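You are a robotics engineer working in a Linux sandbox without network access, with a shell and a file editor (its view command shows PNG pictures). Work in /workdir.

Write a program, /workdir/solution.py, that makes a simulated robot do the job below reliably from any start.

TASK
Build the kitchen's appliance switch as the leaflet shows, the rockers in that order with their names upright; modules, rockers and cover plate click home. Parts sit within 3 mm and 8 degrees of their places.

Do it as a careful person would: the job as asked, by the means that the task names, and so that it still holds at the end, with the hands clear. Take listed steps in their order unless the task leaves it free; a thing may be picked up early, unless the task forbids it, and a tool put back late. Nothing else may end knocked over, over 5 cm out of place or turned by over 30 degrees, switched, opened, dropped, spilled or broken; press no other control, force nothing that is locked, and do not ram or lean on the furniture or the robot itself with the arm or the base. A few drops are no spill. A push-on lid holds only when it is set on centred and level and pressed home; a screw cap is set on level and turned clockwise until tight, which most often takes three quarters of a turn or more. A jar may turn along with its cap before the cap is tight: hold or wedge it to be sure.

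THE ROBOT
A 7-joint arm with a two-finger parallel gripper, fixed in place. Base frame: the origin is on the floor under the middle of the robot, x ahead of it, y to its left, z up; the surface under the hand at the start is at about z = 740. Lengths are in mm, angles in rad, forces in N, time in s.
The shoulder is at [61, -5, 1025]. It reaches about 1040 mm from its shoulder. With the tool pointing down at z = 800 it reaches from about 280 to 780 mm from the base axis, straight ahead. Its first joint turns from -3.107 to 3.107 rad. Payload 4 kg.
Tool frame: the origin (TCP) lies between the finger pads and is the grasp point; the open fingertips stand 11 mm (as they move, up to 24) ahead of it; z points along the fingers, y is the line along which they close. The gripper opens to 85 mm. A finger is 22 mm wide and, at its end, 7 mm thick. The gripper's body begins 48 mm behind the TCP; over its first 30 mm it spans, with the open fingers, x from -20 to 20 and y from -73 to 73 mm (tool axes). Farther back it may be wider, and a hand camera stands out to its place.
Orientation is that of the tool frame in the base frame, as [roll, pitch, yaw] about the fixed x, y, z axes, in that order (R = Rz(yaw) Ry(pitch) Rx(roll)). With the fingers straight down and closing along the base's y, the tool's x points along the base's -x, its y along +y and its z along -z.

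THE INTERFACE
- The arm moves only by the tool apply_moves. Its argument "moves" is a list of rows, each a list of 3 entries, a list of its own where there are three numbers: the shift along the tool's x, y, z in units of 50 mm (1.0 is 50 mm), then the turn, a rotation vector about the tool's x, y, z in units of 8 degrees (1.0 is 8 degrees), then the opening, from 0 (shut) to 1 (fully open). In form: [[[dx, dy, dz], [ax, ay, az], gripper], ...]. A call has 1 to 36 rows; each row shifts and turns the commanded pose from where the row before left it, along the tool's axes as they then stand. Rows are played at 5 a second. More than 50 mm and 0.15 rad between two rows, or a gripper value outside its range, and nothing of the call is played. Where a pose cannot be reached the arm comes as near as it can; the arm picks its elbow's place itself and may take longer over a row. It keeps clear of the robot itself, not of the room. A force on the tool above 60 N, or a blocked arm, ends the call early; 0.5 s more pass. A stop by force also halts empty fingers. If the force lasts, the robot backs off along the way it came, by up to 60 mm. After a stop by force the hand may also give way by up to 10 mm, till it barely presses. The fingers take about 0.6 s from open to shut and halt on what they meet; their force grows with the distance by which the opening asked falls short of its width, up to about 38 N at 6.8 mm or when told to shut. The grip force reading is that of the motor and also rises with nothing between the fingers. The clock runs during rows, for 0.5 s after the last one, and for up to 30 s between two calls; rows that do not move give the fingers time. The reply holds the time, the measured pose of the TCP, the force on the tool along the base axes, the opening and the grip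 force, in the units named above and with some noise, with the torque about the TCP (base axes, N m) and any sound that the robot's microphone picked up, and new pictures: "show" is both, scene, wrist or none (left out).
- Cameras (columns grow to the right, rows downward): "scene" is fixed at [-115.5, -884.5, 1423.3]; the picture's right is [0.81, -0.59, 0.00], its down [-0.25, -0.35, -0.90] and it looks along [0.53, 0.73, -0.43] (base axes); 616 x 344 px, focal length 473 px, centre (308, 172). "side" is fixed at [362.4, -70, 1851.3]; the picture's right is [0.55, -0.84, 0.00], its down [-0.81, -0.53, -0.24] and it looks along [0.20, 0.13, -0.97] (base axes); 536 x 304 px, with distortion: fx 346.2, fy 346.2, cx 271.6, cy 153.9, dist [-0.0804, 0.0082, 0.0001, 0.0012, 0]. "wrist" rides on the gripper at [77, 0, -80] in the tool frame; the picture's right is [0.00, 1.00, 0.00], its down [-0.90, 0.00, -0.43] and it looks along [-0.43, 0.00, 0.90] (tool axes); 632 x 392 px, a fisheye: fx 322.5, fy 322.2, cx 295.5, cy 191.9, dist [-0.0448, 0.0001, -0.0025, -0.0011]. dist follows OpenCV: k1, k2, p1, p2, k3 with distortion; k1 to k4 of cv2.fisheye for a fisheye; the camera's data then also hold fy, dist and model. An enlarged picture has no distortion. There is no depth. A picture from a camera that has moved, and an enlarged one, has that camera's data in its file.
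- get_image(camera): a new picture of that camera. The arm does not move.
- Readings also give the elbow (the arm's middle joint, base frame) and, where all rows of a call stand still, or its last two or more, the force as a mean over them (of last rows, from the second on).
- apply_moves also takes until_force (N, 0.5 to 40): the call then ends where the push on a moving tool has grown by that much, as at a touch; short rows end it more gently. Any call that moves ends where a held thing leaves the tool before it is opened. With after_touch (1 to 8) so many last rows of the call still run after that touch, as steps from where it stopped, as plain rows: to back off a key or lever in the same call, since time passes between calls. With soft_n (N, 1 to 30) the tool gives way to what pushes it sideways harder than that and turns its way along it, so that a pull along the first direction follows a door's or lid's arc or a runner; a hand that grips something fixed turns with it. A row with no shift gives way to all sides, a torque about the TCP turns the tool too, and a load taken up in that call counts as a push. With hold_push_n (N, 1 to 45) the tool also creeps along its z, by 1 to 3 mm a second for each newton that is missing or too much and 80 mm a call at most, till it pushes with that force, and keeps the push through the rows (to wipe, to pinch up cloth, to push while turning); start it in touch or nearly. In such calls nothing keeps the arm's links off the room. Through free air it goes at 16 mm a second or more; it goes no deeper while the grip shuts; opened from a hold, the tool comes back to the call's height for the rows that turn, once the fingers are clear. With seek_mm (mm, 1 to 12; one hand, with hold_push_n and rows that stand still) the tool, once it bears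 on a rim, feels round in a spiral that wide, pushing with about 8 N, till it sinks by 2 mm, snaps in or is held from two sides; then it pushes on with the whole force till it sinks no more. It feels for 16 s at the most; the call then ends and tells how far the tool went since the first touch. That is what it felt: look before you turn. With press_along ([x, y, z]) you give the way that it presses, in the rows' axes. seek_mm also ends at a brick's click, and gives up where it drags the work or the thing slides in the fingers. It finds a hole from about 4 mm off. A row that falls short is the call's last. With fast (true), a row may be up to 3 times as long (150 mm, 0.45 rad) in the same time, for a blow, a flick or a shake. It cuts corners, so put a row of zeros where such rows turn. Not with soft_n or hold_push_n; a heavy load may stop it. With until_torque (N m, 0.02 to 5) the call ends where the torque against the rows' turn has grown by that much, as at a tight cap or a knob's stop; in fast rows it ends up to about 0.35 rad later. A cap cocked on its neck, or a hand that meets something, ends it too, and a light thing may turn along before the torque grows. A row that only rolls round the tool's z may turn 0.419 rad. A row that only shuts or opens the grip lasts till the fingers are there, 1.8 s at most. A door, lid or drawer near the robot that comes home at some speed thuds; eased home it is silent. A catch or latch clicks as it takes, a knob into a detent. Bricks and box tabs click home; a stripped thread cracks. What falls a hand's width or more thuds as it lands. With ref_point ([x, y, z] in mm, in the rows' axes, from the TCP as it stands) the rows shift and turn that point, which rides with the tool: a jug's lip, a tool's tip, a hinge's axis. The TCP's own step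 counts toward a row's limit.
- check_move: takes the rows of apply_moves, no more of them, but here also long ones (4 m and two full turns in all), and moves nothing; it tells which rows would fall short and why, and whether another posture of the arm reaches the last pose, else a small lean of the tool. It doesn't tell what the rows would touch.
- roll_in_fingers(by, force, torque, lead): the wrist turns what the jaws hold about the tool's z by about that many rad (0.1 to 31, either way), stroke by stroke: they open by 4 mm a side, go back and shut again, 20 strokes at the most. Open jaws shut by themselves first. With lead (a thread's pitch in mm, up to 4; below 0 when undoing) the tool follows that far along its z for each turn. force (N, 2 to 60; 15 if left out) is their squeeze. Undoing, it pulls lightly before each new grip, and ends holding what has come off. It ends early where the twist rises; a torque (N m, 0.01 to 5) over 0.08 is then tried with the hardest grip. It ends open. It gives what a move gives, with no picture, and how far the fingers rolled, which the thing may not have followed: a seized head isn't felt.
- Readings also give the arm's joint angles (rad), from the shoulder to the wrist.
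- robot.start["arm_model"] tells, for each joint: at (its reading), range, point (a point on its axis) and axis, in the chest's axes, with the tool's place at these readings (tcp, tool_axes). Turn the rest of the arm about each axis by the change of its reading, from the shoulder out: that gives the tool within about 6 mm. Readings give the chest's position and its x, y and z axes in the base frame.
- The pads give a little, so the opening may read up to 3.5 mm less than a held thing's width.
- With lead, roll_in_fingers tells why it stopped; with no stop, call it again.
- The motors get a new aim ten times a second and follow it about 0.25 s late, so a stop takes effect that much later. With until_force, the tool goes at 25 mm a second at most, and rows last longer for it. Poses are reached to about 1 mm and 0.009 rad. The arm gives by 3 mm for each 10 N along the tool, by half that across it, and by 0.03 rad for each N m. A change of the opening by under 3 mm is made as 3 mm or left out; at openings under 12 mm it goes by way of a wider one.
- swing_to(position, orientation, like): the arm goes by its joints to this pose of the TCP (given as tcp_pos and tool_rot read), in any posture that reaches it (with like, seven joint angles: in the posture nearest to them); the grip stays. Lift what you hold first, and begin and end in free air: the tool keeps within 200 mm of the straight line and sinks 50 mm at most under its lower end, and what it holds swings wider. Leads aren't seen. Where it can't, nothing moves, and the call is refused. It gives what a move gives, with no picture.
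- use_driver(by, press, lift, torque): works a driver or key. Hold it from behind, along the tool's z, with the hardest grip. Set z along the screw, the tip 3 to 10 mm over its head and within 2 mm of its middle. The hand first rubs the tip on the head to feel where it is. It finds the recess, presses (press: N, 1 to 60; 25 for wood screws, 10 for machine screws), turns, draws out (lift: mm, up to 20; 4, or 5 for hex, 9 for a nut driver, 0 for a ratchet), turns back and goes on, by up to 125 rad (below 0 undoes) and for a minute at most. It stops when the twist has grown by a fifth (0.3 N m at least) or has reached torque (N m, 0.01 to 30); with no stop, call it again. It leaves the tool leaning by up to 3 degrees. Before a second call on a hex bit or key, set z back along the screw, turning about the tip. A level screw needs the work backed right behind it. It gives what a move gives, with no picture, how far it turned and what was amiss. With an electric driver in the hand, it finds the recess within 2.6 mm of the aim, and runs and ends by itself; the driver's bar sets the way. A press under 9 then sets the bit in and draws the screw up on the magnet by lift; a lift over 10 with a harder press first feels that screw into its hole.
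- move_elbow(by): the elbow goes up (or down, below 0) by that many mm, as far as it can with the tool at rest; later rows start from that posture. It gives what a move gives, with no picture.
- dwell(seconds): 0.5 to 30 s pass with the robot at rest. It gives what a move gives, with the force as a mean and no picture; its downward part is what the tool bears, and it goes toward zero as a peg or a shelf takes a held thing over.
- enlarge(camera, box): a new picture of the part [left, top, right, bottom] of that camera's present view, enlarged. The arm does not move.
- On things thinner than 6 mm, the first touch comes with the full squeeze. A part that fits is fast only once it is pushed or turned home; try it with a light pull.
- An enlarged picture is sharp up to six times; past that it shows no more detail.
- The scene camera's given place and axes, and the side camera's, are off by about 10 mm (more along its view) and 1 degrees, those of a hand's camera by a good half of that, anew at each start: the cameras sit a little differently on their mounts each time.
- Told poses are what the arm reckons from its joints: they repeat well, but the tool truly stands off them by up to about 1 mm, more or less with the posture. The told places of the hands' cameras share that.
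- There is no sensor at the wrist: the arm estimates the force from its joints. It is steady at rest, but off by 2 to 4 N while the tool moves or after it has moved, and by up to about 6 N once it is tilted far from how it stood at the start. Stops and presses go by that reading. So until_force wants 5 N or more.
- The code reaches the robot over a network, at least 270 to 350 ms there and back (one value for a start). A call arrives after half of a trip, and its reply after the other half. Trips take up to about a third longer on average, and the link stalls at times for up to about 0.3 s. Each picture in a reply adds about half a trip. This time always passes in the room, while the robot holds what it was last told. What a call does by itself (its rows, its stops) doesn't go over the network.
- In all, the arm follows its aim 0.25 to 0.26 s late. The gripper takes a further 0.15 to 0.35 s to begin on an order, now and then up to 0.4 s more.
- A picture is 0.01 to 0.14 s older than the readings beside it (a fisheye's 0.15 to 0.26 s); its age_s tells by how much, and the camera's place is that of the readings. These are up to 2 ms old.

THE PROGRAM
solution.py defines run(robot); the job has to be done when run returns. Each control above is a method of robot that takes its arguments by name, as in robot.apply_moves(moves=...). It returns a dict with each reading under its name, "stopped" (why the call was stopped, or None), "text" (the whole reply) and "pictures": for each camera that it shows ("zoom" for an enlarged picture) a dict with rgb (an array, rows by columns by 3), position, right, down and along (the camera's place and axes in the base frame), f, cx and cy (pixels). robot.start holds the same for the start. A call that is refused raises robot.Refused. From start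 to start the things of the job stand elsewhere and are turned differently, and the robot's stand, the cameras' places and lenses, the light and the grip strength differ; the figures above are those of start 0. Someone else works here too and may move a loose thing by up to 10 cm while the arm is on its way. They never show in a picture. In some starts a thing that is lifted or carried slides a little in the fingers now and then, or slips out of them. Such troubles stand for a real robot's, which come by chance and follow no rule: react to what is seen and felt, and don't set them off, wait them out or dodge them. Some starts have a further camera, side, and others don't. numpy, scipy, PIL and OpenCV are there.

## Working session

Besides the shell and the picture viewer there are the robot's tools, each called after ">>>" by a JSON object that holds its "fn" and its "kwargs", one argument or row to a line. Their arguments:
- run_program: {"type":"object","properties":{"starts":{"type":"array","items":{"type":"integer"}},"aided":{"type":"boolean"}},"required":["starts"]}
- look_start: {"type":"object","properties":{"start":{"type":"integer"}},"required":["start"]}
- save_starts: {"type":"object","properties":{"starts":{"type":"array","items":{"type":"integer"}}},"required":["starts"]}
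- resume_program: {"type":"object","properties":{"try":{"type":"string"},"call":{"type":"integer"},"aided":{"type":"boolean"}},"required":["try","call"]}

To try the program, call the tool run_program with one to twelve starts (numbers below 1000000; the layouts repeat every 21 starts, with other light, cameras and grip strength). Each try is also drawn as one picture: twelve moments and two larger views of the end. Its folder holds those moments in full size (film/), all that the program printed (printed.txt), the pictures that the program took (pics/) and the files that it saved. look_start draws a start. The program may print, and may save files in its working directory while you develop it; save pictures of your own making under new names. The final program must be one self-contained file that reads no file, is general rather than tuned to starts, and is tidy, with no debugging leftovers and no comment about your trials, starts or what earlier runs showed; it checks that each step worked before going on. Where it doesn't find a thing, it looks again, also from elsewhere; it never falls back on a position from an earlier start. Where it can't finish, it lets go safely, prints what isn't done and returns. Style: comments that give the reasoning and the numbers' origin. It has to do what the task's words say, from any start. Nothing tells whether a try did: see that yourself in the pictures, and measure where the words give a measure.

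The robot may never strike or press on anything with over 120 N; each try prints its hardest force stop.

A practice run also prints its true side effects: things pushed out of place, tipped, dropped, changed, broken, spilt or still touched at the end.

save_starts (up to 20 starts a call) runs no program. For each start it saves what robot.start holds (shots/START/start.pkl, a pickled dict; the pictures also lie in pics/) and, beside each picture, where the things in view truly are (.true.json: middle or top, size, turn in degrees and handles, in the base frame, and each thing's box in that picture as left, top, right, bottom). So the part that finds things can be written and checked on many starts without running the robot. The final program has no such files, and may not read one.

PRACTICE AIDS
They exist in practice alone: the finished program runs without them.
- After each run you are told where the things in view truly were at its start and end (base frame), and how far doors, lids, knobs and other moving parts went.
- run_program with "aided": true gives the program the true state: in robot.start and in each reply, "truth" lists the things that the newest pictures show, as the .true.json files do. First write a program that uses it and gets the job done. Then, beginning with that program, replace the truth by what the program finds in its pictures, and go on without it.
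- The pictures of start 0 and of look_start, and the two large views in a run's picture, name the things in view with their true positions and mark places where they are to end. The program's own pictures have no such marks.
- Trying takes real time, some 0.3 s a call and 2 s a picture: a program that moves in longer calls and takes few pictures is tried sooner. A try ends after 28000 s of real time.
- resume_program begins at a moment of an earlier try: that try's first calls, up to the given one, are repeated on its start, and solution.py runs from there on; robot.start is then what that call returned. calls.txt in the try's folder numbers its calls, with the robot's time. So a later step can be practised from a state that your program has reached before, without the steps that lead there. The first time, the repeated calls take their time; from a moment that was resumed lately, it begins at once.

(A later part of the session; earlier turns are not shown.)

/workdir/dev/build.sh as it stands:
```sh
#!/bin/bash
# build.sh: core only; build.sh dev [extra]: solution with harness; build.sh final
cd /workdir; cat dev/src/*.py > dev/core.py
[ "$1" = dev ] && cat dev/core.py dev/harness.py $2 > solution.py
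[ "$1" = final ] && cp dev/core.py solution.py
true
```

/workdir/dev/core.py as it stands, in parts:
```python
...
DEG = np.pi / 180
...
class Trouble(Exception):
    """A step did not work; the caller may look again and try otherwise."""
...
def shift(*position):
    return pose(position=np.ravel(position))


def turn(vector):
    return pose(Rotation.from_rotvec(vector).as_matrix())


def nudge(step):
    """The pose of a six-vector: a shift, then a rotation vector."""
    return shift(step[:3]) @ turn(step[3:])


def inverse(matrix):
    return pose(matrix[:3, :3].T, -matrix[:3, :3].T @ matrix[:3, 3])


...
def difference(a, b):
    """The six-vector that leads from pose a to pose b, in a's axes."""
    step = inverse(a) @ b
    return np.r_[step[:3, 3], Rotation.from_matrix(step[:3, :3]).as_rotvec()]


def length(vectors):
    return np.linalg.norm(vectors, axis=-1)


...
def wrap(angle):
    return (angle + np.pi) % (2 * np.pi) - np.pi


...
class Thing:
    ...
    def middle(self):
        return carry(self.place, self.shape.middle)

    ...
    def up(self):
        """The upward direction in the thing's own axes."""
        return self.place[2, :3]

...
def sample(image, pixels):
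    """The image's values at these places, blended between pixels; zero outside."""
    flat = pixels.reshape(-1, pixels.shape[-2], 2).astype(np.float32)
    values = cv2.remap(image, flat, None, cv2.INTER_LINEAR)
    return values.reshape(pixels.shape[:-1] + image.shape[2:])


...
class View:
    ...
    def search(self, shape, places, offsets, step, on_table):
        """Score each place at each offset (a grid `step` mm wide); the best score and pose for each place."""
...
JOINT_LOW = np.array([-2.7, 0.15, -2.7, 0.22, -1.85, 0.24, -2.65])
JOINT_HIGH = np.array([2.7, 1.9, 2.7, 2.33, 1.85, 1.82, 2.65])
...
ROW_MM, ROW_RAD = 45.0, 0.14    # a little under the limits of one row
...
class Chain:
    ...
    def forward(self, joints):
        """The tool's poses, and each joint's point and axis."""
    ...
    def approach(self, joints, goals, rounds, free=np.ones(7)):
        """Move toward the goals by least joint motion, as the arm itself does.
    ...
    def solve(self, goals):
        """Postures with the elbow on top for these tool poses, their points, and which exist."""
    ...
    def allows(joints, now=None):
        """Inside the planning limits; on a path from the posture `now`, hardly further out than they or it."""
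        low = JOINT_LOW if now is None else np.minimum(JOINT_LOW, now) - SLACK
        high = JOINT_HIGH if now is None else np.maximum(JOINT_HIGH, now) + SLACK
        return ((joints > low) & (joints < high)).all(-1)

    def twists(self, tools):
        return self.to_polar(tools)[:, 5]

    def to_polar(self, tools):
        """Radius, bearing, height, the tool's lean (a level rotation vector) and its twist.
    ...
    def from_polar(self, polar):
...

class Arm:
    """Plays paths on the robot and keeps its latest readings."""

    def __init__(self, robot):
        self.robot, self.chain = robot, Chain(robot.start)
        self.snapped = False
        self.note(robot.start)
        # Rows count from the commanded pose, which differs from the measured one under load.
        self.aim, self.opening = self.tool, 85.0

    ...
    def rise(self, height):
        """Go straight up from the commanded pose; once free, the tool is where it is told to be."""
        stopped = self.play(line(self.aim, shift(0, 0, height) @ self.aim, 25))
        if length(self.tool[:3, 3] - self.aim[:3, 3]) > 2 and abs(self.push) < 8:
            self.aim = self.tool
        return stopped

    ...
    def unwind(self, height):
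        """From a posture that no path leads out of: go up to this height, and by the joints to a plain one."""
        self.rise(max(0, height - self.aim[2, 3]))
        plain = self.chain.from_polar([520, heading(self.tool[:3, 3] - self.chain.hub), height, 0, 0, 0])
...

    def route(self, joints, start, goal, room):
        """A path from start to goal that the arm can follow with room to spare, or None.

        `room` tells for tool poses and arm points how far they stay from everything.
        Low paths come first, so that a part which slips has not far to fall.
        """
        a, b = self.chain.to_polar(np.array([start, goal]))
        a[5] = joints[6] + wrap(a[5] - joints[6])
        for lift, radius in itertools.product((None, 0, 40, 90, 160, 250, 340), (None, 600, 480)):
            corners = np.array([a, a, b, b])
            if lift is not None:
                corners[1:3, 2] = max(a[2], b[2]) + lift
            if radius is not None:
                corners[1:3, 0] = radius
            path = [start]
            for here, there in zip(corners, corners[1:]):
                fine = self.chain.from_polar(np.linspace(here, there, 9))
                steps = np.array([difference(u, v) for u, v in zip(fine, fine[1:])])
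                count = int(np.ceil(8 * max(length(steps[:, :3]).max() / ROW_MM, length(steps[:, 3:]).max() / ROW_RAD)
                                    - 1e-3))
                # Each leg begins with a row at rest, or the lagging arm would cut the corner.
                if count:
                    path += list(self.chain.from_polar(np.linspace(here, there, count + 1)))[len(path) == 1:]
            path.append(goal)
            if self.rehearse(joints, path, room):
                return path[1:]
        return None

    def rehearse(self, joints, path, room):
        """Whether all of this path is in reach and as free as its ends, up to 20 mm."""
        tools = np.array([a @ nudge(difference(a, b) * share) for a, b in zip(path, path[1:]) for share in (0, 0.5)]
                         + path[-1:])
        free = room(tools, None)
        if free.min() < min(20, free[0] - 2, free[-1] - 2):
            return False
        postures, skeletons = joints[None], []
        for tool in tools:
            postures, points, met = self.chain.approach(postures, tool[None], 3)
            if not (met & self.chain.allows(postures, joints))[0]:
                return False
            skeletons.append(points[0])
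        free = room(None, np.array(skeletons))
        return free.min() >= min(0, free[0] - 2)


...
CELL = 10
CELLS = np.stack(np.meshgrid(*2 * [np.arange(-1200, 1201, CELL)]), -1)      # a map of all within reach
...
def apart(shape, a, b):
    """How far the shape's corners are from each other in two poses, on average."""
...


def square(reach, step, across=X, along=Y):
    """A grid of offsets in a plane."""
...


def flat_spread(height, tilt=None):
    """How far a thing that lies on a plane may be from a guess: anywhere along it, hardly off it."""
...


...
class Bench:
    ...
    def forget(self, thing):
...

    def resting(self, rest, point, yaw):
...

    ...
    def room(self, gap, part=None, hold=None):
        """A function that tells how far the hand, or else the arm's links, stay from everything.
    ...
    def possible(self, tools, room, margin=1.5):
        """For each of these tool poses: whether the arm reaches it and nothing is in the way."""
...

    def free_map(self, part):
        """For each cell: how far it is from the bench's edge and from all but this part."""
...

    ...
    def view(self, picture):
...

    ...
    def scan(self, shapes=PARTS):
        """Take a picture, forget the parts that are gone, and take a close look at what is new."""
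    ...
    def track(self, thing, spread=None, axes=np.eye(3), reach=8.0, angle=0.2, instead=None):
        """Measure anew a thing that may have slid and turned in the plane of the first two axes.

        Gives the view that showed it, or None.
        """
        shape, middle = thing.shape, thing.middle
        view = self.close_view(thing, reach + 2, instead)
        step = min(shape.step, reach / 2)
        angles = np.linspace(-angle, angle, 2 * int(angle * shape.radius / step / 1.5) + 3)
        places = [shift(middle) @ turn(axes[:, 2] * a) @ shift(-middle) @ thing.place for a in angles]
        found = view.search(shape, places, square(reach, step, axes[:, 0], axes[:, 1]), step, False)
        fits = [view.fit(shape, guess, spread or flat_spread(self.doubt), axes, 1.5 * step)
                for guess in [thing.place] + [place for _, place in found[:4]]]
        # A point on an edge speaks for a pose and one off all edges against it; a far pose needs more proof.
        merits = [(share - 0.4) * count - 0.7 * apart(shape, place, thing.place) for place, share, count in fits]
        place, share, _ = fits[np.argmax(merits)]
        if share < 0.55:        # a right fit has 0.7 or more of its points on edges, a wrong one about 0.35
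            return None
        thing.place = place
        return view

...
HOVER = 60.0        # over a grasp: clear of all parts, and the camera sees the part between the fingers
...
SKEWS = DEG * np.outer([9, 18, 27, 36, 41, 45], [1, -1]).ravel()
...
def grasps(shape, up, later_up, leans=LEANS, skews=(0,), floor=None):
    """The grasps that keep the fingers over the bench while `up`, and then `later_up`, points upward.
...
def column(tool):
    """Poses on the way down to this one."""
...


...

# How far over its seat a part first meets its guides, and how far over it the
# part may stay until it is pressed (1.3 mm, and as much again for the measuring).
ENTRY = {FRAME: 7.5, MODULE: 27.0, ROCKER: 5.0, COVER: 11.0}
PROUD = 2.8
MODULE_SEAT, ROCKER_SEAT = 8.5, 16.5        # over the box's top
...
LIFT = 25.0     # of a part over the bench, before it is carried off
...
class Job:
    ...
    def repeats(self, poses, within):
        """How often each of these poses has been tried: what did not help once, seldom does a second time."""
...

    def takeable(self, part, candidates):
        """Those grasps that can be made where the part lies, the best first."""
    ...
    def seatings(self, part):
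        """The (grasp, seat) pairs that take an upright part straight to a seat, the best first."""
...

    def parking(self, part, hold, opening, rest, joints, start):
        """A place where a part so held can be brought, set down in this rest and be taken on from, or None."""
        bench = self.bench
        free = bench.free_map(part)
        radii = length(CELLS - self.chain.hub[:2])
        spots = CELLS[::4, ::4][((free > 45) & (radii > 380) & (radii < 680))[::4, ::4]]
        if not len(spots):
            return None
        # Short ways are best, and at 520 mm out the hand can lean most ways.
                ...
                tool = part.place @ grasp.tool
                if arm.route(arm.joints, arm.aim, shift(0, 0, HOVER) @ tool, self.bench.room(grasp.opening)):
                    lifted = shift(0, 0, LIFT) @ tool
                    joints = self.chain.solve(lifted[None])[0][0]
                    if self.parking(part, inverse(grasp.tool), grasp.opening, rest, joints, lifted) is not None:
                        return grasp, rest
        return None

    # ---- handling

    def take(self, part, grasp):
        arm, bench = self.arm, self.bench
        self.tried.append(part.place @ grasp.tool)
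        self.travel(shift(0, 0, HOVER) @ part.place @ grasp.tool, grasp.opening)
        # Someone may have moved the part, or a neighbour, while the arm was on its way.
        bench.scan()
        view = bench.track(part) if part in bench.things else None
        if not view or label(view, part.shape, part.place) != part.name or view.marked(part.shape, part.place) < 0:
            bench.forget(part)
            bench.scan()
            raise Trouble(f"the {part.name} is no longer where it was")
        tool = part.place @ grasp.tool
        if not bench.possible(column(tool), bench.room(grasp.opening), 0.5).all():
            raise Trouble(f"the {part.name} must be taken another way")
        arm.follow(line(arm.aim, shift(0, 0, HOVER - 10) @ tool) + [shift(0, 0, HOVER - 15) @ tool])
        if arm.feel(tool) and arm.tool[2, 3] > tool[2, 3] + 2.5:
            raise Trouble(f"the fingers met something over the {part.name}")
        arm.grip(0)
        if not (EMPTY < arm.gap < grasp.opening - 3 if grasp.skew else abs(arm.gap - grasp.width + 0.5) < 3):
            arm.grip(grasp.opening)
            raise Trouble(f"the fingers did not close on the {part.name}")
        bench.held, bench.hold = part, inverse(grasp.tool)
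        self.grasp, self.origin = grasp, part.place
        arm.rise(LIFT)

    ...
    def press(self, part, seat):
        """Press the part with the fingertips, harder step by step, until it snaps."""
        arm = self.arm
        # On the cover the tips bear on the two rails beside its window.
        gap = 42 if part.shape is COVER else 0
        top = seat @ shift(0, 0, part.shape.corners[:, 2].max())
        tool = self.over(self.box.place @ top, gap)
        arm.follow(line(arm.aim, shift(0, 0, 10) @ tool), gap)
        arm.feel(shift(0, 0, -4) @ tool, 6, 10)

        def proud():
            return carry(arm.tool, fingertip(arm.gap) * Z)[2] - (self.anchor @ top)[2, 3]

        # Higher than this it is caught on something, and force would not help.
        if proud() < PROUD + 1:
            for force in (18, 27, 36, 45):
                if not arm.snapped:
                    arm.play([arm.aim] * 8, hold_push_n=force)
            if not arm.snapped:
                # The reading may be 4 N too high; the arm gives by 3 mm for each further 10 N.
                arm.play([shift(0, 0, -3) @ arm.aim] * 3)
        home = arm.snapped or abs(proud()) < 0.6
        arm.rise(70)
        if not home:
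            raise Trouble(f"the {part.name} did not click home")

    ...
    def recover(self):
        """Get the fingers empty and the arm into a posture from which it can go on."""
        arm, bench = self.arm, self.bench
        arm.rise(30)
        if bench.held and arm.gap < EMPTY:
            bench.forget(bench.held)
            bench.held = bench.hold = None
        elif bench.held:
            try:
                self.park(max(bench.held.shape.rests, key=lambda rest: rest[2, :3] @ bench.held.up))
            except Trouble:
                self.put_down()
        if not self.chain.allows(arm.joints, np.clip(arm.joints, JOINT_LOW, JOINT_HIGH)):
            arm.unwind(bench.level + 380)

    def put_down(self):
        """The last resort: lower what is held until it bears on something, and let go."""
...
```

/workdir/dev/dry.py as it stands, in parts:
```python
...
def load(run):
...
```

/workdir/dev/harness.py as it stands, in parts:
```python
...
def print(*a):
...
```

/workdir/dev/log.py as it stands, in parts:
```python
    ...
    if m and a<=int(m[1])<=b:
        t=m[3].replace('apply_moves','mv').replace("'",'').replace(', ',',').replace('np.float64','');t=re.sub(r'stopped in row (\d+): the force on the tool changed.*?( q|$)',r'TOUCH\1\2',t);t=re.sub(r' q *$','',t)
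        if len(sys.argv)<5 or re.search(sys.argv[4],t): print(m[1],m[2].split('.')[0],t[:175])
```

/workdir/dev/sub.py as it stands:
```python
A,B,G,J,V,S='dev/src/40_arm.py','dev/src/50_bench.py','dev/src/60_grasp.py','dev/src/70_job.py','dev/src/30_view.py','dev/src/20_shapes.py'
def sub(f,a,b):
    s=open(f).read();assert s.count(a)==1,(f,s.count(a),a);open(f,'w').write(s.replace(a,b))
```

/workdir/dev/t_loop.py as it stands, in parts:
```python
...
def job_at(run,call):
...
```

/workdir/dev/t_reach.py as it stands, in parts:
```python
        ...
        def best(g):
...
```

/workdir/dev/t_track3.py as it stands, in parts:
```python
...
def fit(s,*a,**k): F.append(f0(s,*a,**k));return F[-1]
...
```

View /workdir/dev/a.png

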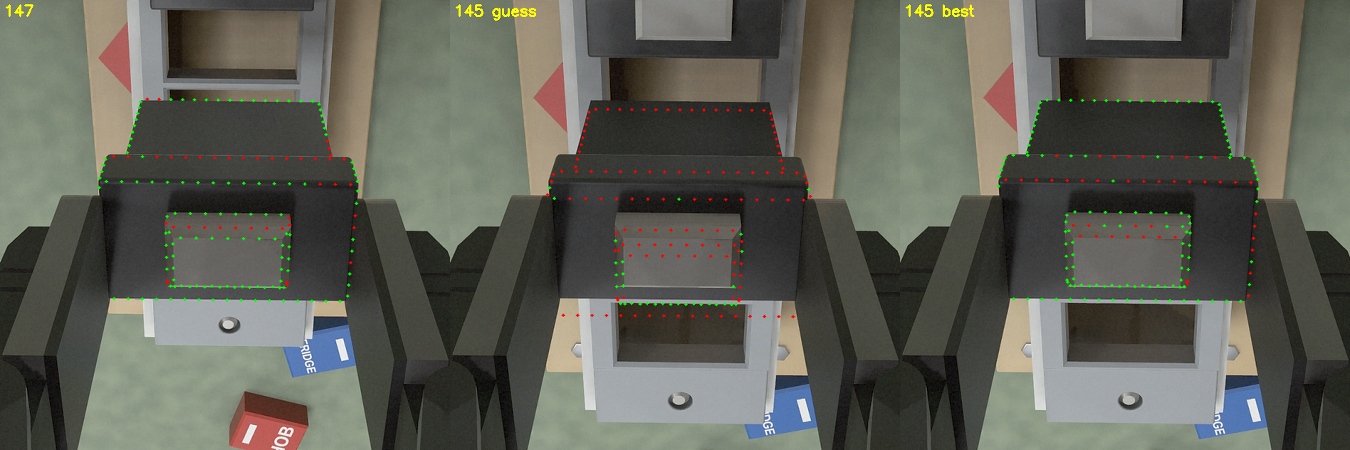

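```bash
cd /workdir && python3 - <<'E'
import sys;sys.path.insert(0,'dev')
from sub import *
s=open(A).read();i=s.index('    def route(self');k=s.index('    def rehearse(self')
s=s[:i]+'''    def ways(self, joints, start, goal):
        """Paths from start to goal. Low ones come first, so that a part which slips has not far to fall."""
        chain = self.chain
        a, b = chain.to_polar(np.array([start, goal]))
        a[5] = joints[6] + wrap(a[5] - joints[6])
        seeds = np.repeat([joints, chain.solve(goal[None])[0][0]], 2, 0)
        for lift in (None, 0, 40, 90, 160, 250, 340):
            corners = np.array([a, a, b, b])
            if lift is not None:
                corners[1:3, 2] = max(a[2], b[2]) + lift
            # A hand that leans far must change its lean as the arm draws in; then straight by the joints is best.
            postures, _, met = chain.approach(seeds, chain.from_polar(corners), 8)
            yield through(corners, chain.from_polar)
            if met.all():
                yield through(postures, lambda postures: chain.forward(postures)[0])
            for corners[1:3, 0] in (600, 480):
                yield through(corners, chain.from_polar)

    def route(self, joints, start, goal, room):
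        """A path from start to goal that the arm can follow with room to spare, or None.

        `room` tells for tool poses and arm points how far they stay from everything.
        """
        for way in self.ways(joints, start, goal):
            if self.rehearse(joints, [start, *way, goal], room):
                return way + [goal]
        return None

'''+s[k:]
open(A,'w').write(s)
sub(A,'''            for corners[1:3, 0] in (600, 480):
''','''            for radius in (600, 480):
                corners[1:3, 0] = radius
''')
sub(A,'''class Arm:
''','''def through(corners, poses):
    """Poses, one for each row, on straight legs between corners whose coordinates `poses` turns into tool poses."""
    path = []
    for here, there in zip(corners, corners[1:]):
        fine = poses(np.linspace(here, there, 9))
        steps = np.array([difference(a, b) for a, b in zip(fine, fine[1:])])
        count = int(np.ceil(8 * max(length(steps[:, :3]).max() / ROW_MM, length(steps[:, 3:]).max() / ROW_RAD) - 0.01))
        # Each later leg begins with a row at rest, or the lagging arm would cut the corner.
        if count:
            path += list(poses(np.linspace(here, there, count + 1)))[not path:]
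    return path


class Arm:
''')
sub(B,'''        step = min(shape.step, reach / 2)
        angles = np.linspace(-angle, angle, 2 * int(angle * shape.radius / step / 1.5) + 3)
        places = [shift(middle) @ turn(axes[:, 2] * a) @ shift(-middle) @ thing.place for a in angles]
        found = view.search(shape, places, square(reach, step, axes[:, 0], axes[:, 1]), step, False)
        fits = [view.fit(shape, guess, spread or flat_spread(self.doubt), axes, 1.5 * step)
                for guess in [thing.place] + [place for _, place in found[:4]]]
        # A point on an edge speaks for a pose and one off all edges against it; a far pose needs more proof.
        merits = [(share - 0.4) * count - 0.7 * apart(shape, place, thing.place) for place, share, count in fits]
        place, share, _ = fits[np.argmax(merits)]
''','''        fits = []
        for step in min(shape.step, reach / 2) * np.array([1, 0.5]):
            angles = np.linspace(-angle, angle, 2 * int(angle * shape.radius / step / 1.5) + 3)
            places = [shift(middle) @ turn(axes[:, 2] * a) @ shift(-middle) @ thing.place for a in angles]
            found = view.search(shape, places, square(reach, step, axes[:, 0], axes[:, 1]), step, False)
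            guesses = [place for _, place in (found[:8] if fits else found[:4] + [(0, thing.place)])]
            fits += [view.fit(shape, guess, spread or flat_spread(self.doubt), axes, 1.5 * step) for guess in guesses]
            # A point on an edge speaks for a pose and one off all edges against it; a far pose needs more proof.
            merits = [(share - 0.4) * count - 0.7 * apart(shape, place, thing.place) for place, share, count in fits]
            place, share, _ = fits[np.argmax(merits)]
            if share > 0.7:     # otherwise the search is made again, twice as finely
                break
''')
sub(J,'''# How far over its seat a part first meets its guides, and how far over it the
# part may stay until it is pressed (1.3 mm, and as much again for the measuring).
''','''# How far over its seat a part first meets its guides. In them it stays up to
# 2.7 mm high until it is pressed; on top of them it would stay 5 mm high or more.
''')
sub(J,'PROUD = 2.8','PROUD = 4.0')
sub(J,'if proud() < PROUD + 1:','if proud() < PROUD:')
E
dev/build.sh; python3 /tmp/t.py 2>&1 | sed 's/np.float64//g' | head -9 | cut -c1-20,170-; cat dev/t_track3.py | head -30
```

```text
[944.41458748 404.04
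2.16 40.0 57 9 [ 9.6 -0.85] True False
2.23 40.0 57 9 [ 9.6 -1.07] True False
2.27 40.0 60 18 [ 9.7 -0.44] True False
2.42 40.0 62 27 [ 9. True
2.46 40.0 50 9 [ 9.6 -0.85] True False
2.53 40.0 50 9 [ 9.6 -1.07] True False
2.57 40.0 53 18 [ 9.7 -0.44] True False
2.72 40.0 55 27 [ 9. True
import sys,time;sys.path.insert(0,'dev')
from replay import *
import core
for a in sys.argv[1:]: exec(a,core.__dict__)
O={};t0=time.time();n=0;S=[];F=[];f0=View.fit
def fit(s,*a,**k): F.append(f0(s,*a,**k));return F[-1]
View.fit=fit
for r in('010_start0','010_start1'):
    run='runs/'+r;D=pickle.load(open(run+'/log.pkl','rb'));was=None
    for e in D['log']:
        if e[0]=='track' and e[2]['index'][0]==e[2]['held']:
            if was is None: was=inverse(e[2]['tool'])@e[2]['guess']
            e[2]['hold']=was
            To=e[2]['tool'];g=e[2]['guess']=To@was;F.clear()
            b,t=redo(run,D,e);n+=1;p=t.place;mid=carry(g,t.shape.middle);S+=[f[1] for f in F if f[0] is p]
            O.setdefault(t.shape.name,{})[f'{r[-1]}:{e[1]}']=np.r_[(carry(p,t.shape.middle)-mid)@To[:3,:3],Rotation.from_matrix(p[:3,:3]@g[:3,:3].T).as_rotvec()@To[:3,1]/DEG]
        elif e[0]=='track' and e[2]['held'] is None: was=None
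print(sys.argv[1:],round((time.time()-t0)/n,2),'share',np.percentile(S,[0,50]).round(2))
for k in('module','rocker'):
    V=np.array(list(O[k].values()));print(' ',k,len(V),'med',np.median(V,0).round(1),'mad',(1.48*np.median(np.abs(V-np.median(V,0)),0)).round(2),[(a,v.round().astype(int).tolist()) for a,v in O[k].items() if length(v*[1,1,1,.6])>3.2])
```

```bash
cd /workdir && cat > /tmp/t.py <<'E'
import sys;sys.path.insert(0,'dev')
from t_loop import *
from collections import Counter
j=job_at('012_start6',250);b=j.bench;arm=j.arm
part=[t for t in b.things if t.name=='module'][0]
rest=max(part.shape.rests,key=lambda r:r[2,:3]@part.up)
C=Counter()
def reh(joints,path,room):
    tools = np.array([a @ nudge(difference(a, b) * share) for a, b in zip(path, path[1:]) for share in (0, 0.5)]+ path[-1:])
    free=room(tools,None);postures=joints[None];sk=[]
    if free.min() < min(20, free[0] - 2, free[-1] - 2): C['room']+=1;return False
    for i,t in enumerate(tools):
        postures,points,met=j.chain.approach(postures,t[None],3);sk.append(points[0])
        if not met[0]: C['met']+=1;return False
        if not j.chain.allows(postures,joints)[0]:
            C['q%d%s'%(np.argmax(np.maximum(JOINT_LOW-postures,postures-JOINT_HIGH))+1,'-' if (JOINT_LOW-postures).max()>(postures-JOINT_HIGH).max() else '+')]+=1;return False
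    free=room(None,np.array(sk));ok=free.min() >= min(0, free[0] - 2);C[ok]+=1;return ok
arm.rehearse=reh
po=b.possible
def poss(t,r,m=1.5):
    x=po(t,r,m);C['poss',len(t)>20 and m==3]+=int(x.sum());return x
b.possible=poss
for g in j.takeable(part,grasps(part.shape,part.up,rest[2,:3],skews=SKEWS))[:4]:
    tool=part.place@g.tool;C.clear()
    rt=arm.route(arm.joints,arm.aim,shift(0,0,HOVER)@tool,b.room(g.opening));print(bool(rt),dict(C));C.clear()
    lifted=shift(0,0,LIFT)@tool;jt=j.chain.solve(lifted[None])[0][0]
    pk=j.parking(part,inverse(g.tool),g.opening,rest,jt,lifted);print('   park',pk is not None,dict(C))
E
python3 /tmp/t.py 2>&1 | sed 's/np.float64//g'
```

```text
True {'room': 7, 'q6-': 5, np.True_: 1}
   park False {('poss', True): 139, ('poss', False): 4}
True {'room': 7, 'q6-': 5, np.True_: 1}
   park False {('poss', True): 0}
True {'room': 9, 'q6-': 3, np.True_: 1}
   park False {('poss', True): 151, ('poss', False): 52}
False {'room': 22, 'q4-': 1, 'q6+': 2}
   park True {('poss', True): 4, ('poss', False): 16, 'room': 12, np.True_: 1}
```

```bash
cd /workdir && python3 - <<'E'
import sys;sys.path.insert(0,'dev')
from sub import *
s=open(J).read();i=s.index('    def parking(self');k=s.index('    # ---- handling')
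s=s[:i]+'''    def ready(self, part, place):
        """Whether a part that lay at this place could be taken to its seat, or else be stood up."""
        place, part.place = part.place, place
        result = self.seatings(part) if part.up[2] > 0.95 else self.takeable(part, grasps(part.shape, part.up, Z))
        part.place = place
        return bool(result)

    def parking(self, part, hold, opening, rest, joints, start):
        """A free place where a part so held can be set down in this rest, if possible ready for more; or None."""
        bench = self.bench
        free = bench.free_map(part)
        radii = length(CELLS - self.chain.hub[:2])
        spots = CELLS[::4, ::4][((free > 45) & (radii > 380) & (radii < 700))[::4, ::4]]
        if not len(spots):
            return None
        # Short ways are best, and at 520 mm out the hand can lean most ways.
        costs = (length(spots - part.middle[:2]) + length(spots - self.box.middle[:2])
                 + 2 * np.abs(length(spots - self.chain.hub[:2]) - 520)) / 500
        goals = np.array([bench.resting(rest, spot, yaw) for spot in spots for yaw in np.arange(0, 360, 20) * DEG])
        outline = part.shape.points[::8] @ goals[:, :2, :3].transpose(0, 2, 1) + goals[:, None, :2, 3]
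        space = sample(free, (outline - CELLS[0, 0]) / CELL).min(1)
        tools = goals @ inverse(hold)
        costs = (np.repeat(costs, 18) + 0.3 * np.abs(self.chain.twists(tools) - joints[6])
                 - np.minimum(space, 70) / 50 + self.repeats(goals, 90))
        order = np.argsort(costs)[space[np.argsort(costs)] > 28]
        room, laden = bench.room(opening, part), bench.room(opening, part, hold)
        batches = (order[first:first + 60] for first in range(0, len(order), 60))
        candidates = (i for batch in batches for i in batch[bench.possible(tools[batch], room, 1)][:3])
        makeshift = None
        for i in itertools.islice(candidates, 24):
            ready = self.ready(part, goals[i])
            if ((ready or makeshift is None) and bench.possible(column(tools[i]), room, 1).all()
                    and self.arm.route(joints, start, shift(0, 0, LIFT) @ tools[i], laden)):
                if ready:
                    return goals[i]
                makeshift = goals[i]
        return makeshift

    def relocation(self, part):
        """A grasp and a rest that bring the part nearer to being seated: upright if that can be, or None."""
        arm, makeshift = self.arm, None
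        rests = sorted(part.shape.rests, key=lambda rest: -round(rest[2, 2]) - 0.5 * (rest[2, :3] @ part.up))
        options = [(rest, (0,)) for rest in rests if rest[2, 2] > (0.9 if part.up[2] > 0.95 else -0.9)]
        for rest, skews in options + [(rest, SKEWS) for rest in rests if rest[2, :3] @ part.up > 0.95]:
            for grasp in self.takeable(part, grasps(part.shape, part.up, rest[2, :3], skews=skews))[:6]:
                tool = part.place @ grasp.tool
                if arm.route(arm.joints, arm.aim, shift(0, 0, HOVER) @ tool, self.bench.room(grasp.opening)):
                    lifted = shift(0, 0, LIFT) @ tool
                    joints = self.chain.solve(lifted[None])[0][0]
                    goal = self.parking(part, inverse(grasp.tool), grasp.opening, rest, joints, lifted)
                    if goal is not None and self.ready(part, goal):
                        return grasp, rest
                    if goal is not None:
                        makeshift = makeshift or (grasp, rest)
                        break
        return makeshift

'''+s[k:]
open(J,'w').write(s)
E
dev/build.sh; python3 /tmp/t.py 2>&1 | sed 's/np.float64//g'; python3 - <<'E'
import json,glob,numpy as np
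for n in range(21):
    T={}
    for f in sorted(glob.glob(f'/workdir/shots/{n}/**/*.true.json',recursive=True)):
        d=json.load(open(f))
        for t in (d if isinstance(d,list) else d.get('things',d)): T[(t['name'],tuple(t.get('centre',t.get('top',[0]))))]=t
    print(n,len(T),sorted({k[0][:9] for k in T}) if n==0 else '',end='; ')
print(T)
E
```

```text
True {'room': 7, 'q6-': 5, np.True_: 1}
   park True {('poss', False): 143, np.True_: 1}
True {'room': 7, 'q6-': 5, np.True_: 1}
   park True {('poss', False): 194, np.True_: 2, 'q6-': 5, 'room': 8}
True {'room': 9, 'q6-': 3, np.True_: 1}
   park True {('poss', False): 104, np.True_: 2, 'q6-': 2, 'room': 6}
False {'room': 22, 'q4-': 1, 'q6+': 2}
   park True {('poss', False): 20, 'room': 12, np.True_: 1}
0 12 ['blue frid', 'green was', 'grid fram', 'orange ov', 'red hob r', 'steel cov', 'switch mo', 'yellow ho']; 1 13 ; 2 13 ; 3 12 ; 4 12 ; 5 12 ; 6 12 ; 7 12 ; 8 13 ; 9 12 ; 10 12 ; 11 12 ; 12 12 ; 13 13 ; 14 13 ; 15 12 ; 16 13 ; 17 12 ; 18 13 ; 19 12 ; 20 12 ; {('grid frame', (451.0, 547.0, 744.0)): {'name': 'grid frame', 'centre': [451.0, 547.0, 744.0], 'size': [168.0, 50.0, 8.0], 'yaw': 136.0, 'tilt': 0, 'foot_top_z': [740.0, 748.0], 'box': [405, 57, 520, 179]}, ('switch module', (713.0, 319.0, 752.0)): {'name': 'switch module', 'centre': [713.0, 319.0, 752.0], 'size': [24.0, 42.0, 40.0], 'yaw': 157.0, 'tilt': 86, 'foot_top_z': [738.0, 765.0], 'box': [280, 272, 312, 303]}, ('switch module', (450.0, 240.0, 752.0)): {'name': 'switch module', 'centre': [450.0, 240.0, 752.0], 'size': [24.0, 42.0, 40.0], 'yaw': 147.0, 'tilt': 86, 'foot_top_z': [738.0, 765.0], 'box': [204, 94, 250, 139]}, ('switch module', (740.0, 219.0, 752.0)): {'name': 'switch module', 'centre': [740.0, 219.0, 752.0], 'size': [24.0, 42.0, 40.0],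 'yaw': 39.0, 'tilt': 86, 'foot_top_z': [738.0, 765.0], 'box': [216, 283, 251, 315]}, ('switch module', (488.0, 388.0, 752.0)): {'name': 'switch module', 'centre': [488.0, 388.0, 752.0], 'size': [24.0, 42.0, 40.0], 'yaw': 76.0, 'tilt': 86, 'foot_top_z': [738.0, 765.0], 'box': [334, 126, 374, 167]}, ('switch module', (649.0, 395.0, 752.0)): {'name': 'switch module', 'centre': [649.0, 395.0, 752.0], 'size': [24.0, 42.0, 40.0], 'yaw': 48.0, 'tilt': 86, 'foot_top_z': [738.0, 765.0], 'box': [330, 235, 368, 273]}, ('red hob rocker', (659.0, -237.0, 746.0)): {'name': 'red hob rocker', 'centre': [659.0, -237.0, 746.0], 'size': [23.0, 30.0, 12.0], 'yaw': -31.0, 'tilt': 0, 'foot_top_z': [740.0, 752.0], 'box': [17, 231, 31, 250]}, ('orange oven rocker', (573.0, 14.0, 746.0)): {'name': 'orange oven rocker', 'centre': [573.0, 14.0, 746.0], 'size': [23.0, 30.0, 12.0], 'yaw': -160.0, 'tilt': 0, 'foot_top_z': [740.0, 752.0], 'box': [87, 194, 109, 217]}, ('blue fridge rocker', (758.0, -195.0, 746.0)): {'name': 'blue fridge rocker', 'centre': [758.0, -195.0, 746.0], 'size': [23.0, 30.0, 12.0], 'yaw': -95.0, 'tilt': 0, 'foot_top_z': [740.0, 752.0], 'box': [45, 272, 60, 290]}, ('green washer rocker', (725.0, -2.0, 746.0)): {'name': 'green washer rocker', 'centre': [725.0, -2.0, 746.0], 'size': [23.0, 30.0, 12.0], 'yaw': -123.0, 'tilt': 0, 'foot_top_z': [740.0, 752.0], 'box': [107, 269, 126, 290]}, ('yellow hood rocker', (509.0, 23.0, 746.0)): {'name': 'yellow hood rocker', 'centre': [509.0, 23.0, 746.0], 'size': [23.0, 30.0, 12.0], 'yaw': 122.0, 'tilt': 0, 'foot_top_z': [740.0, 752.0], 'box': [81, 152, 104, 180]}, ('steel cover plate', (519.0, -82.0, 750.0)): {'name': 'steel cover plate', 'centre': [519.0, -82.0, 750.0], 'size': [176.0, 58.0, 20.0], 'yaw': 161.0, 'tilt': 0, 'foot_top_z': [740.0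, 760.0], 'box': [29, 115, 68, 229]}}
```

```bash
cd /workdir && python3 - <<'E'
import sys;sys.path.insert(0,'dev')
from sub import *
sub(J,'''        """Get the fingers empty and the arm into a posture from which it can go on."""
        arm, bench = self.arm, self.bench
        arm.rise(30)
''','''        """Get the fingers empty and the arm into a posture from which it can go on, and look round."""
        arm, bench = self.arm, self.bench
        if arm.aim[2, 3] < bench.level + 160:
            arm.rise(30 if bench.held else HOVER)
''')
sub(J,'''            arm.unwind(bench.level + 380)
''','''            arm.unwind(bench.level + 380)
        bench.scan()
''')
sub(J,'''            bench.forget(part)
            bench.scan()
            raise Trouble(f"the {part.name} is no longer''','''            bench.forget(part)
            raise Trouble(f"the {part.name} is no longer''')
E
dev/build.sh; export OMP_NUM_THREADS=1; (python3 dev/dry.py 007_start0 007_start1 009_start{2,3,4,5} > /tmp/d1 2>&1 &  python3 dev/dry.py 009_start{6,7,8,9,10,11} > /tmp/d2 2>&1; wait); cut -c1-230 /tmp/d1 /tmp/d2; dev/build.sh dev
```

```text
0 ok sim 552 cpu 12 elbow 14 mod@723:20 mod@519:45 mod@671:45 mod@519:35 mod@903:45s36y mod@519:45 mod@868:35z mod@519:35 yel@742:20
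1 ok sim 621 cpu 17 elbow 18 fra@756:20x mod@553:45 mod@546:45 mod@422:45 mod@540:45 mod@494:45 yel@730:20 blu@738:20 cov@826:20x
2 ok sim 522 cpu 12 elbow 10 mod@782:20z mod@599:35 mod@648:35 mod@735:20z mod@635:45 mod@843:35 mod@600:45 mod@626:45 cov@826:20
3 ok sim 567 cpu 16 elbow 15 mod@467:35 mod@735:20 mod@475:35 mod@502:45 mod@519:45 mod@846:35z mod@487:35 red@749:20
4 ok sim 553 cpu 14 elbow 14 mod@502:35 mod@538:35 mod@759:45 mod@519:45 mod@663:45 gre@747:20 blu@856:35x
5 ok sim 481 cpu 11 elbow 11 mod@399:45 mod@519:45 mod@582:45 mod@733:20 mod@519:45 mod@841:45
6 ok sim 600 cpu 21 elbow 20 mod@723:20 mod@519:35 mod@702:45 mod@519:35 mod@685:50 mod@975:62s9z mod@519:45 gre@725:20 blu@908:58s45y
7 ok sim 541 cpu 13 elbow 12 mod@670:45 mod@484:35 mod@736:20 mod@539:35 mod@879:35z mod@698:45 mod@524:35 ora@727:20
8 ok sim 546 cpu 15 elbow 13 mod@713:20 mod@484:45 mod@560:45 mod@553:45 mod@698:45 mod@556:45 cov@722:20
9 ok sim 521 cpu 13 elbow 11 mod@669:45 mod@346:45 mod@580:45 mod@746:20 mod@528:45 mod@882:45z mod@505:35x blu@664:0x
10 ok sim 499 cpu 10 elbow 11 mod@717:45 mod@576:45 mod@539:45 mod@680:45 mod@819:35 cov@820:35
11 ok sim 554 cpu 13 elbow 16 mod@519:35 mod@427:35 mod@581:45 mod@784:20z mod@594:35 mod@889:35z mod@497:35 blu@773:20
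```

>>> {"fn": "run_program", "kwargs": {
  "starts": [27,8,9,10,11,12]
}}

```text
start 27: the program ran to its end; ended at 974 s after 512 calls; force stops 0; side effects: none; picture: runs/013_start27/film.png
truly, at the start (base frame, mm): grid frame middle [485.0, 187.0, 744.0], turned 177.0 degrees; switch module middle [627.0, 425.0, 752.0], turned 172.0 degrees; switch module middle [943.0, 410.0, 752.0], turned 90.0 degrees; switch module middle [746.0, 226.0, 752.0], turned 163.0 degrees; switch module middle [562.0, 463.0, 752.0], turned 3.0 degrees; switch module middle [659.0, 362.0, 752.0], turned 85.0 degrees; red hob rocker middle [767.0, 97.0, 746.0], turned -92.0 degrees; orange oven rocker middle [490.0, 104.0, 746.0], turned 161.0 degrees; blue fridge rocker middle [945.0, -190.0, 746.0], turned 164.0 degrees; green washer rocker middle [767.0, -165.0, 746.0], turned -164.0 degrees; yellow hood rocker middle [733.0, -39.0, 746.0], turned -30.0 degrees; steel cover plate middle [603.0, -257.0, 750.0], turned -94.0 degrees
truly, at the end (base frame, mm): grid frame middle [650.0, 80.0, 796.0], turned 90.0 degrees; switch module middle [650.0, 80.0, 794.0], turned 90.0 degrees; switch module middle [650.0, 30.0, 794.0], turned -90.0 degrees; switch module middle [651.0, 130.0, 794.0], turned 90.0 degrees; switch module middle [650.0, 55.0, 794.0], turned 90.0 degrees; switch module middle [650.0, 105.0, 794.0], turned 90.0 degrees; red hob rocker middle [651.0, 130.0, 815.0], turned -90.0 degrees; orange oven rocker middle [650.0, 105.0, 815.0], turned -90.0 degrees; blue fridge rocker middle [650.0, 80.0, 815.0], turned -90.0 degrees; green washer rocker middle [650.0, 55.0, 815.0], turned -90.0 degrees; yellow hood rocker middle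 [650.0, 30.0, 815.0], turned -90.0 degrees; steel cover plate middle [650.0, 80.0, 802.0], turned -90.0 degrees; appliance switch leaflet middle [919.0, 70.0, 873.0], turned -89.0 degrees
[221 431s] Trying again: the module must be taken another way.
[247 480s] Trying again: the arm did not get there (stopped in row 11: the held thing left the tool; the commanded pose is now the measured one).
[297 582s] Trying again: the arm did not get there (out of reach).
[512 974s] The switch is built.
calls 512 t 973.5 cpu 109

start 8: the program ran to its end; ended at 994 s after 525 calls; force stops 0; side effects: none; picture: runs/013_start8/film.png
truly, at the start (base frame, mm): grid frame middle [499.0, -534.0, 744.0], turned 161.0 degrees; switch module middle [503.0, -211.0, 752.0], turned -43.0 degrees; switch module middle [709.0, -293.0, 752.0], turned 161.0 degrees; switch module middle [639.0, -320.0, 752.0], turned 81.0 degrees; switch module middle [637.0, -391.0, 752.0], turned -84.0 degrees; switch module middle [541.0, -318.0, 752.0], turned 97.0 degrees; red hob rocker middle [472.0, 107.0, 746.0], turned 172.0 degrees; orange oven rocker middle [638.0, 26.0, 746.0], turned -169.0 degrees; blue fridge rocker middle [502.0, -23.0, 746.0], turned -56.0 degrees; green washer rocker middle [702.0, 219.0, 746.0], turned 61.0 degrees; yellow hood rocker middle [709.0, -46.0, 746.0], turned 141.0 degrees; steel cover plate middle [776.0, 92.0, 750.0], turned -47.0 degrees; appliance switch leaflet middle [316.0, -130.0, 873.0], turned 90.0 degrees
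truly, at the end (base frame, mm): grid frame middle [601.0, -130.0, 796.0], turned -90.0 degrees; switch module middle [601.0, -80.0, 794.0], turned 90.0 degrees; switch module middle [601.0, -130.0, 794.0], turned 90.0 degrees; switch module middle [601.0, -180.0, 794.0], turned 90.0 degrees; switch module middle [601.0, -105.0, 794.0], turned -90.0 degrees; switch module middle [601.0, -155.0, 794.0], turned 90.0 degrees; red hob rocker middle [601.0, -180.0, 815.0], turned 90.0 degrees; orange oven rocker middle [601.0, -155.0, 815.0], turned 90.0 degrees; blue fridge rocker middle [601.0, -130.0, 815.0], turned 90.0 degrees; green washer rocker middle [601.0, -105.0, 815.0], turned 90.0 degrees; yellow hood rocker middle [601.0, -80.0, 815.0], turned 90.0 degrees; steel cover plate middle [600.0, -130.0, 802.0], turned -90.0 degrees; appliance switch leaflet middle [316.0, -130.0, 873.0], turned 90.0 degrees
[306 576s] Trying again: the arm did not get there (stopped in row 13: the held thing left the tool; the commanded pose is now the measured one).
[345 659s] Trying again: the module slipped out.
[419 801s] Trying again: the fingers did not close on the blue rocker.
[525 994s] The switch is built.
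calls 525 t 993.5 cpu 123

start 9: the program ran to its end; ended at 862 s after 464 calls; force stops 0; side effects: none; picture: runs/013_start9/film.png
truly, at the start (base frame, mm): grid frame middle [431.0, 471.0, 744.0], turned 36.0 degrees; switch module middle [706.0, 594.0, 752.0], turned 108.0 degrees; switch module middle [599.0, 402.0, 752.0], turned 75.0 degrees; switch module middle [658.0, 292.0, 752.0], turned -25.0 degrees; switch module middle [332.0, 211.0, 752.0], turned -76.0 degrees; switch module middle [606.0, 503.0, 752.0], turned -101.0 degrees; red hob rocker middle [706.0, -10.0, 746.0], turned 155.0 degrees; orange oven rocker middle [558.0, -92.0, 746.0], turned 140.0 degrees; blue fridge rocker middle [690.0, -207.0, 746.0], turned -106.0 degrees; green washer rocker middle [467.0, 63.0, 746.0], turned -29.0 degrees; yellow hood rocker middle [732.0, 141.0, 746.0], turned -149.0 degrees; steel cover plate middle [628.0, -233.0, 750.0], turned 90.0 degrees
truly, at the end (base frame, mm): grid frame middle [601.0, 130.0, 796.0], turned -90.0 degrees; switch module middle [601.0, 80.0, 794.0], turned 90.0 degrees; switch module middle [601.0, 130.0, 794.0], turned 90.0 degrees; switch module middle [601.0, 180.0, 794.0], turned -90.0 degrees; switch module middle [601.0, 155.0, 794.0], turned -90.0 degrees; switch module middle [601.0, 105.0, 794.0], turned -90.0 degrees; red hob rocker middle [601.0, 180.0, 815.0], turned -89.0 degrees; orange oven rocker middle [601.0, 155.0, 815.0], turned -90.0 degrees; blue fridge rocker middle [601.0, 130.0, 815.0], turned -90.0 degrees; green washer rocker middle [601.0, 105.0, 815.0], turned -90.0 degrees; yellow hood rocker middle [601.0, 80.0, 815.0], turned -90.0 degrees; steel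 cover plate middle [600.0, 130.0, 802.0], turned 90.0 degrees; appliance switch leaflet middle [880.0, 111.0, 873.0], turned -92.0 degrees
[57 130s] Trying again: the arm did not get there (stopped in row 12: the held thing left the tool; the commanded pose is now the measured one).
[464 862s] The switch is built.
calls 464 t 861.7 cpu 98

start 10: the program ran to its end; ended at 916 s after 484 calls; force stops 0; side effects: none; picture: runs/013_start10/film.png
truly, at the start (base frame, mm): grid frame middle [488.0, 97.0, 744.0], turned 26.0 degrees; switch module middle [681.0, 150.0, 752.0], turned 12.0 degrees; switch module middle [753.0, 189.0, 752.0], turned -72.0 degrees; switch module middle [682.0, 271.0, 752.0], turned 114.0 degrees; switch module middle [812.0, 323.0, 752.0], turned 48.0 degrees; switch module middle [770.0, 92.0, 752.0], turned -66.0 degrees; red hob rocker middle [616.0, -189.0, 746.0], turned -137.0 degrees; orange oven rocker middle [724.0, -205.0, 746.0], turned -105.0 degrees; blue fridge rocker middle [739.0, -131.0, 746.0], turned 153.0 degrees; green washer rocker middle [488.0, -65.0, 746.0], turned -56.0 degrees; yellow hood rocker middle [370.0, -168.0, 746.0], turned 141.0 degrees; steel cover plate middle [786.0, -382.0, 750.0], turned -171.0 degrees
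truly, at the end (base frame, mm): grid frame middle [651.0, -20.0, 796.0], turned 90.0 degrees; switch module middle [651.0, 5.0, 794.0], turned 90.0 degrees; switch module middle [651.0, -20.0, 794.0], turned -90.0 degrees; switch module middle [650.0, -45.0, 794.0], turned 90.0 degrees; switch module middle [650.0, -70.0, 794.0], turned 90.0 degrees; switch module middle [651.0, 30.0, 794.0], turned -90.0 degrees; red hob rocker middle [651.0, 30.0, 815.0], turned -90.0 degrees; orange oven rocker middle [651.0, 5.0, 815.0], turned -89.0 degrees; blue fridge rocker middle [651.0, -20.0, 815.0], turned -90.0 degrees; green washer rocker middle [650.0, -45.0, 815.0], turned -90.0 degrees; yellow hood rocker middle [650.0, -70.0, 815.0], turned -90.0 degrees; steel cover plate middle [650.0, -20.0, 802.0], turned -90.0 degrees; appliance switch leaflet middle [935.0, 1.0, 873.0], turned -87.0 degrees
[236 454s] Trying again: the arm did not get there (stopped in row 7: the held thing left the tool; the commanded pose is now the measured one).
[441 836s] Trying again: the arm did not get there (stopped in row 5: the held thing left the tool; the commanded pose is now the measured one).
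[484 915s] The switch is built.
calls 484 t 915.1 cpu 106

start 11: the program ran to its end; ended at 1065 s after 576 calls; force stops 0; side effects: none; picture: runs/013_start11/film.png
truly, at the start (base frame, mm): grid frame middle [484.0, 512.0, 744.0], turned -104.0 degrees; switch module middle [524.0, 349.0, 752.0], turned -48.0 degrees; switch module middle [472.0, 115.0, 752.0], turned 79.0 degrees; switch module middle [539.0, 188.0, 752.0], turned 1.0 degrees; switch module middle [700.0, 453.0, 752.0], turned 128.0 degrees; switch module middle [751.0, 560.0, 752.0], turned 159.0 degrees; red hob rocker middle [701.0, -89.0, 746.0], turned 88.0 degrees; orange oven rocker middle [415.0, -30.0, 746.0], turned 118.0 degrees; blue fridge rocker middle [790.0, -257.0, 746.0], turned -155.0 degrees; green washer rocker middle [534.0, 71.0, 746.0], turned -20.0 degrees; yellow hood rocker middle [639.0, -83.0, 746.0], turned 171.0 degrees; steel cover plate middle [585.0, -266.0, 750.0], turned 9.0 degrees
truly, at the end (base frame, mm): grid frame middle [650.0, 130.0, 796.0], turned -90.0 degrees; switch module middle [650.0, 130.0, 794.0], turned -90.0 degrees; switch module middle [650.0, 180.0, 794.0], turned 90.0 degrees; switch module middle [650.0, 155.0, 794.0], turned 90.0 degrees; switch module middle [650.0, 105.0, 794.0], turned 90.0 degrees; switch module middle [650.0, 80.0, 794.0], turned -90.0 degrees; red hob rocker middle [650.0, 180.0, 815.0], turned -90.0 degrees; orange oven rocker middle [650.0, 155.0, 815.0], turned -90.0 degrees; blue fridge rocker middle [650.0, 130.0, 815.0], turned -90.0 degrees; green washer rocker middle [650.0, 105.0, 815.0], turned -90.0 degrees; yellow hood rocker middle [650.0, 80.0, 815.0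], turned -90.0 degrees; steel cover plate middle [650.0, 130.0, 802.0], turned 90.0 degrees; appliance switch leaflet middle [899.0, 73.0, 873.0], turned -89.0 degrees
[74 153s] Trying again: the arm did not get there (stopped in row 5: the held thing left the tool; the commanded pose is now the measured one).
[247 466s] Trying again: the arm did not get there (stopped in row 10: the held thing left the tool; the commanded pose is now the measured one).
[270 504s] Trying again: the module must be taken another way.
[337 630s] Trying again: the module slipped out.
[360 672s] Trying again: the arm did not get there (stopped in row 5: the held thing left the tool; the commanded pose is now the measured one).
[518 956s] Trying again: the arm did not get there (stopped in row 12: the held thing left the tool; the commanded pose is now the measured one).
[529 978s] Trying again: the arm did not get there (stopped in row 20: the held thing left the tool; the commanded pose is now the measured one).
[576 1064s] The switch is built.
calls 576 t 1064.4 cpu 129

start 12: the program ran to its end; ended at 968 s after 520 calls; force stops 0; side effects: none; picture: runs/013_start12/film.png
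truly, at the start (base frame, mm): grid frame middle [512.0, 320.0, 744.0], turned -49.0 degrees; switch module middle [633.0, 546.0, 752.0], turned -43.0 degrees; switch module middle [807.0, 568.0, 752.0], turned -110.0 degrees; switch module middle [478.0, 536.0, 752.0], turned 126.0 degrees; switch module middle [769.0, 134.0, 752.0], turned -65.0 degrees; switch module middle [724.0, 321.0, 752.0], turned -3.0 degrees; red hob rocker middle [540.0, 84.0, 746.0], turned -41.0 degrees; orange oven rocker middle [664.0, 311.0, 746.0], turned 65.0 degrees; blue fridge rocker middle [786.0, 1.0, 746.0], turned -59.0 degrees; green washer rocker middle [610.0, -141.0, 746.0], turned -176.0 degrees; yellow hood rocker middle [650.0, -84.0, 746.0], turned 92.0 degrees; steel cover plate middle [801.0, -166.0, 750.0], turned 150.0 degrees
truly, at the end (base frame, mm): grid frame middle [650.0, 130.0, 796.0], turned -90.0 degrees; switch module middle [650.0, 130.0, 794.0], turned -90.0 degrees; switch module middle [651.0, 80.0, 794.0], turned -90.0 degrees; switch module middle [650.0, 105.0, 794.0], turned 90.0 degrees; switch module middle [650.0, 180.0, 794.0], turned -90.0 degrees; switch module middle [650.0, 155.0, 794.0], turned -90.0 degrees; red hob rocker middle [650.0, 180.0, 815.0], turned -90.0 degrees; orange oven rocker middle [650.0, 155.0, 815.0], turned -90.0 degrees; blue fridge rocker middle [650.0, 130.0, 815.0], turned -91.0 degrees; green washer rocker middle [650.0, 105.0, 815.0], turned -90.0 degrees; yellow hood rocker middle [651.0, 80.0, 815.0], turned -89.0 degrees; steel cover plate middle [650.0, 130.0, 802.0], turned 90.0 degrees; appliance switch leaflet middle [942.0, 145.0, 873.0], turned -90.0 degrees
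[128 250s] Trying again: the arm did not get there (stopped in row 20: the held thing left the tool; the commanded pose is now the measured one).
[141 274s] Trying again: the arm did not get there (stopped in row 1: the held thing left the tool; the commanded pose is now the measured one).
[189 369s] Trying again: the module has slid too far in the fingers.
[520 968s] The switch is built.
calls 520 t 967.5 cpu 112
```

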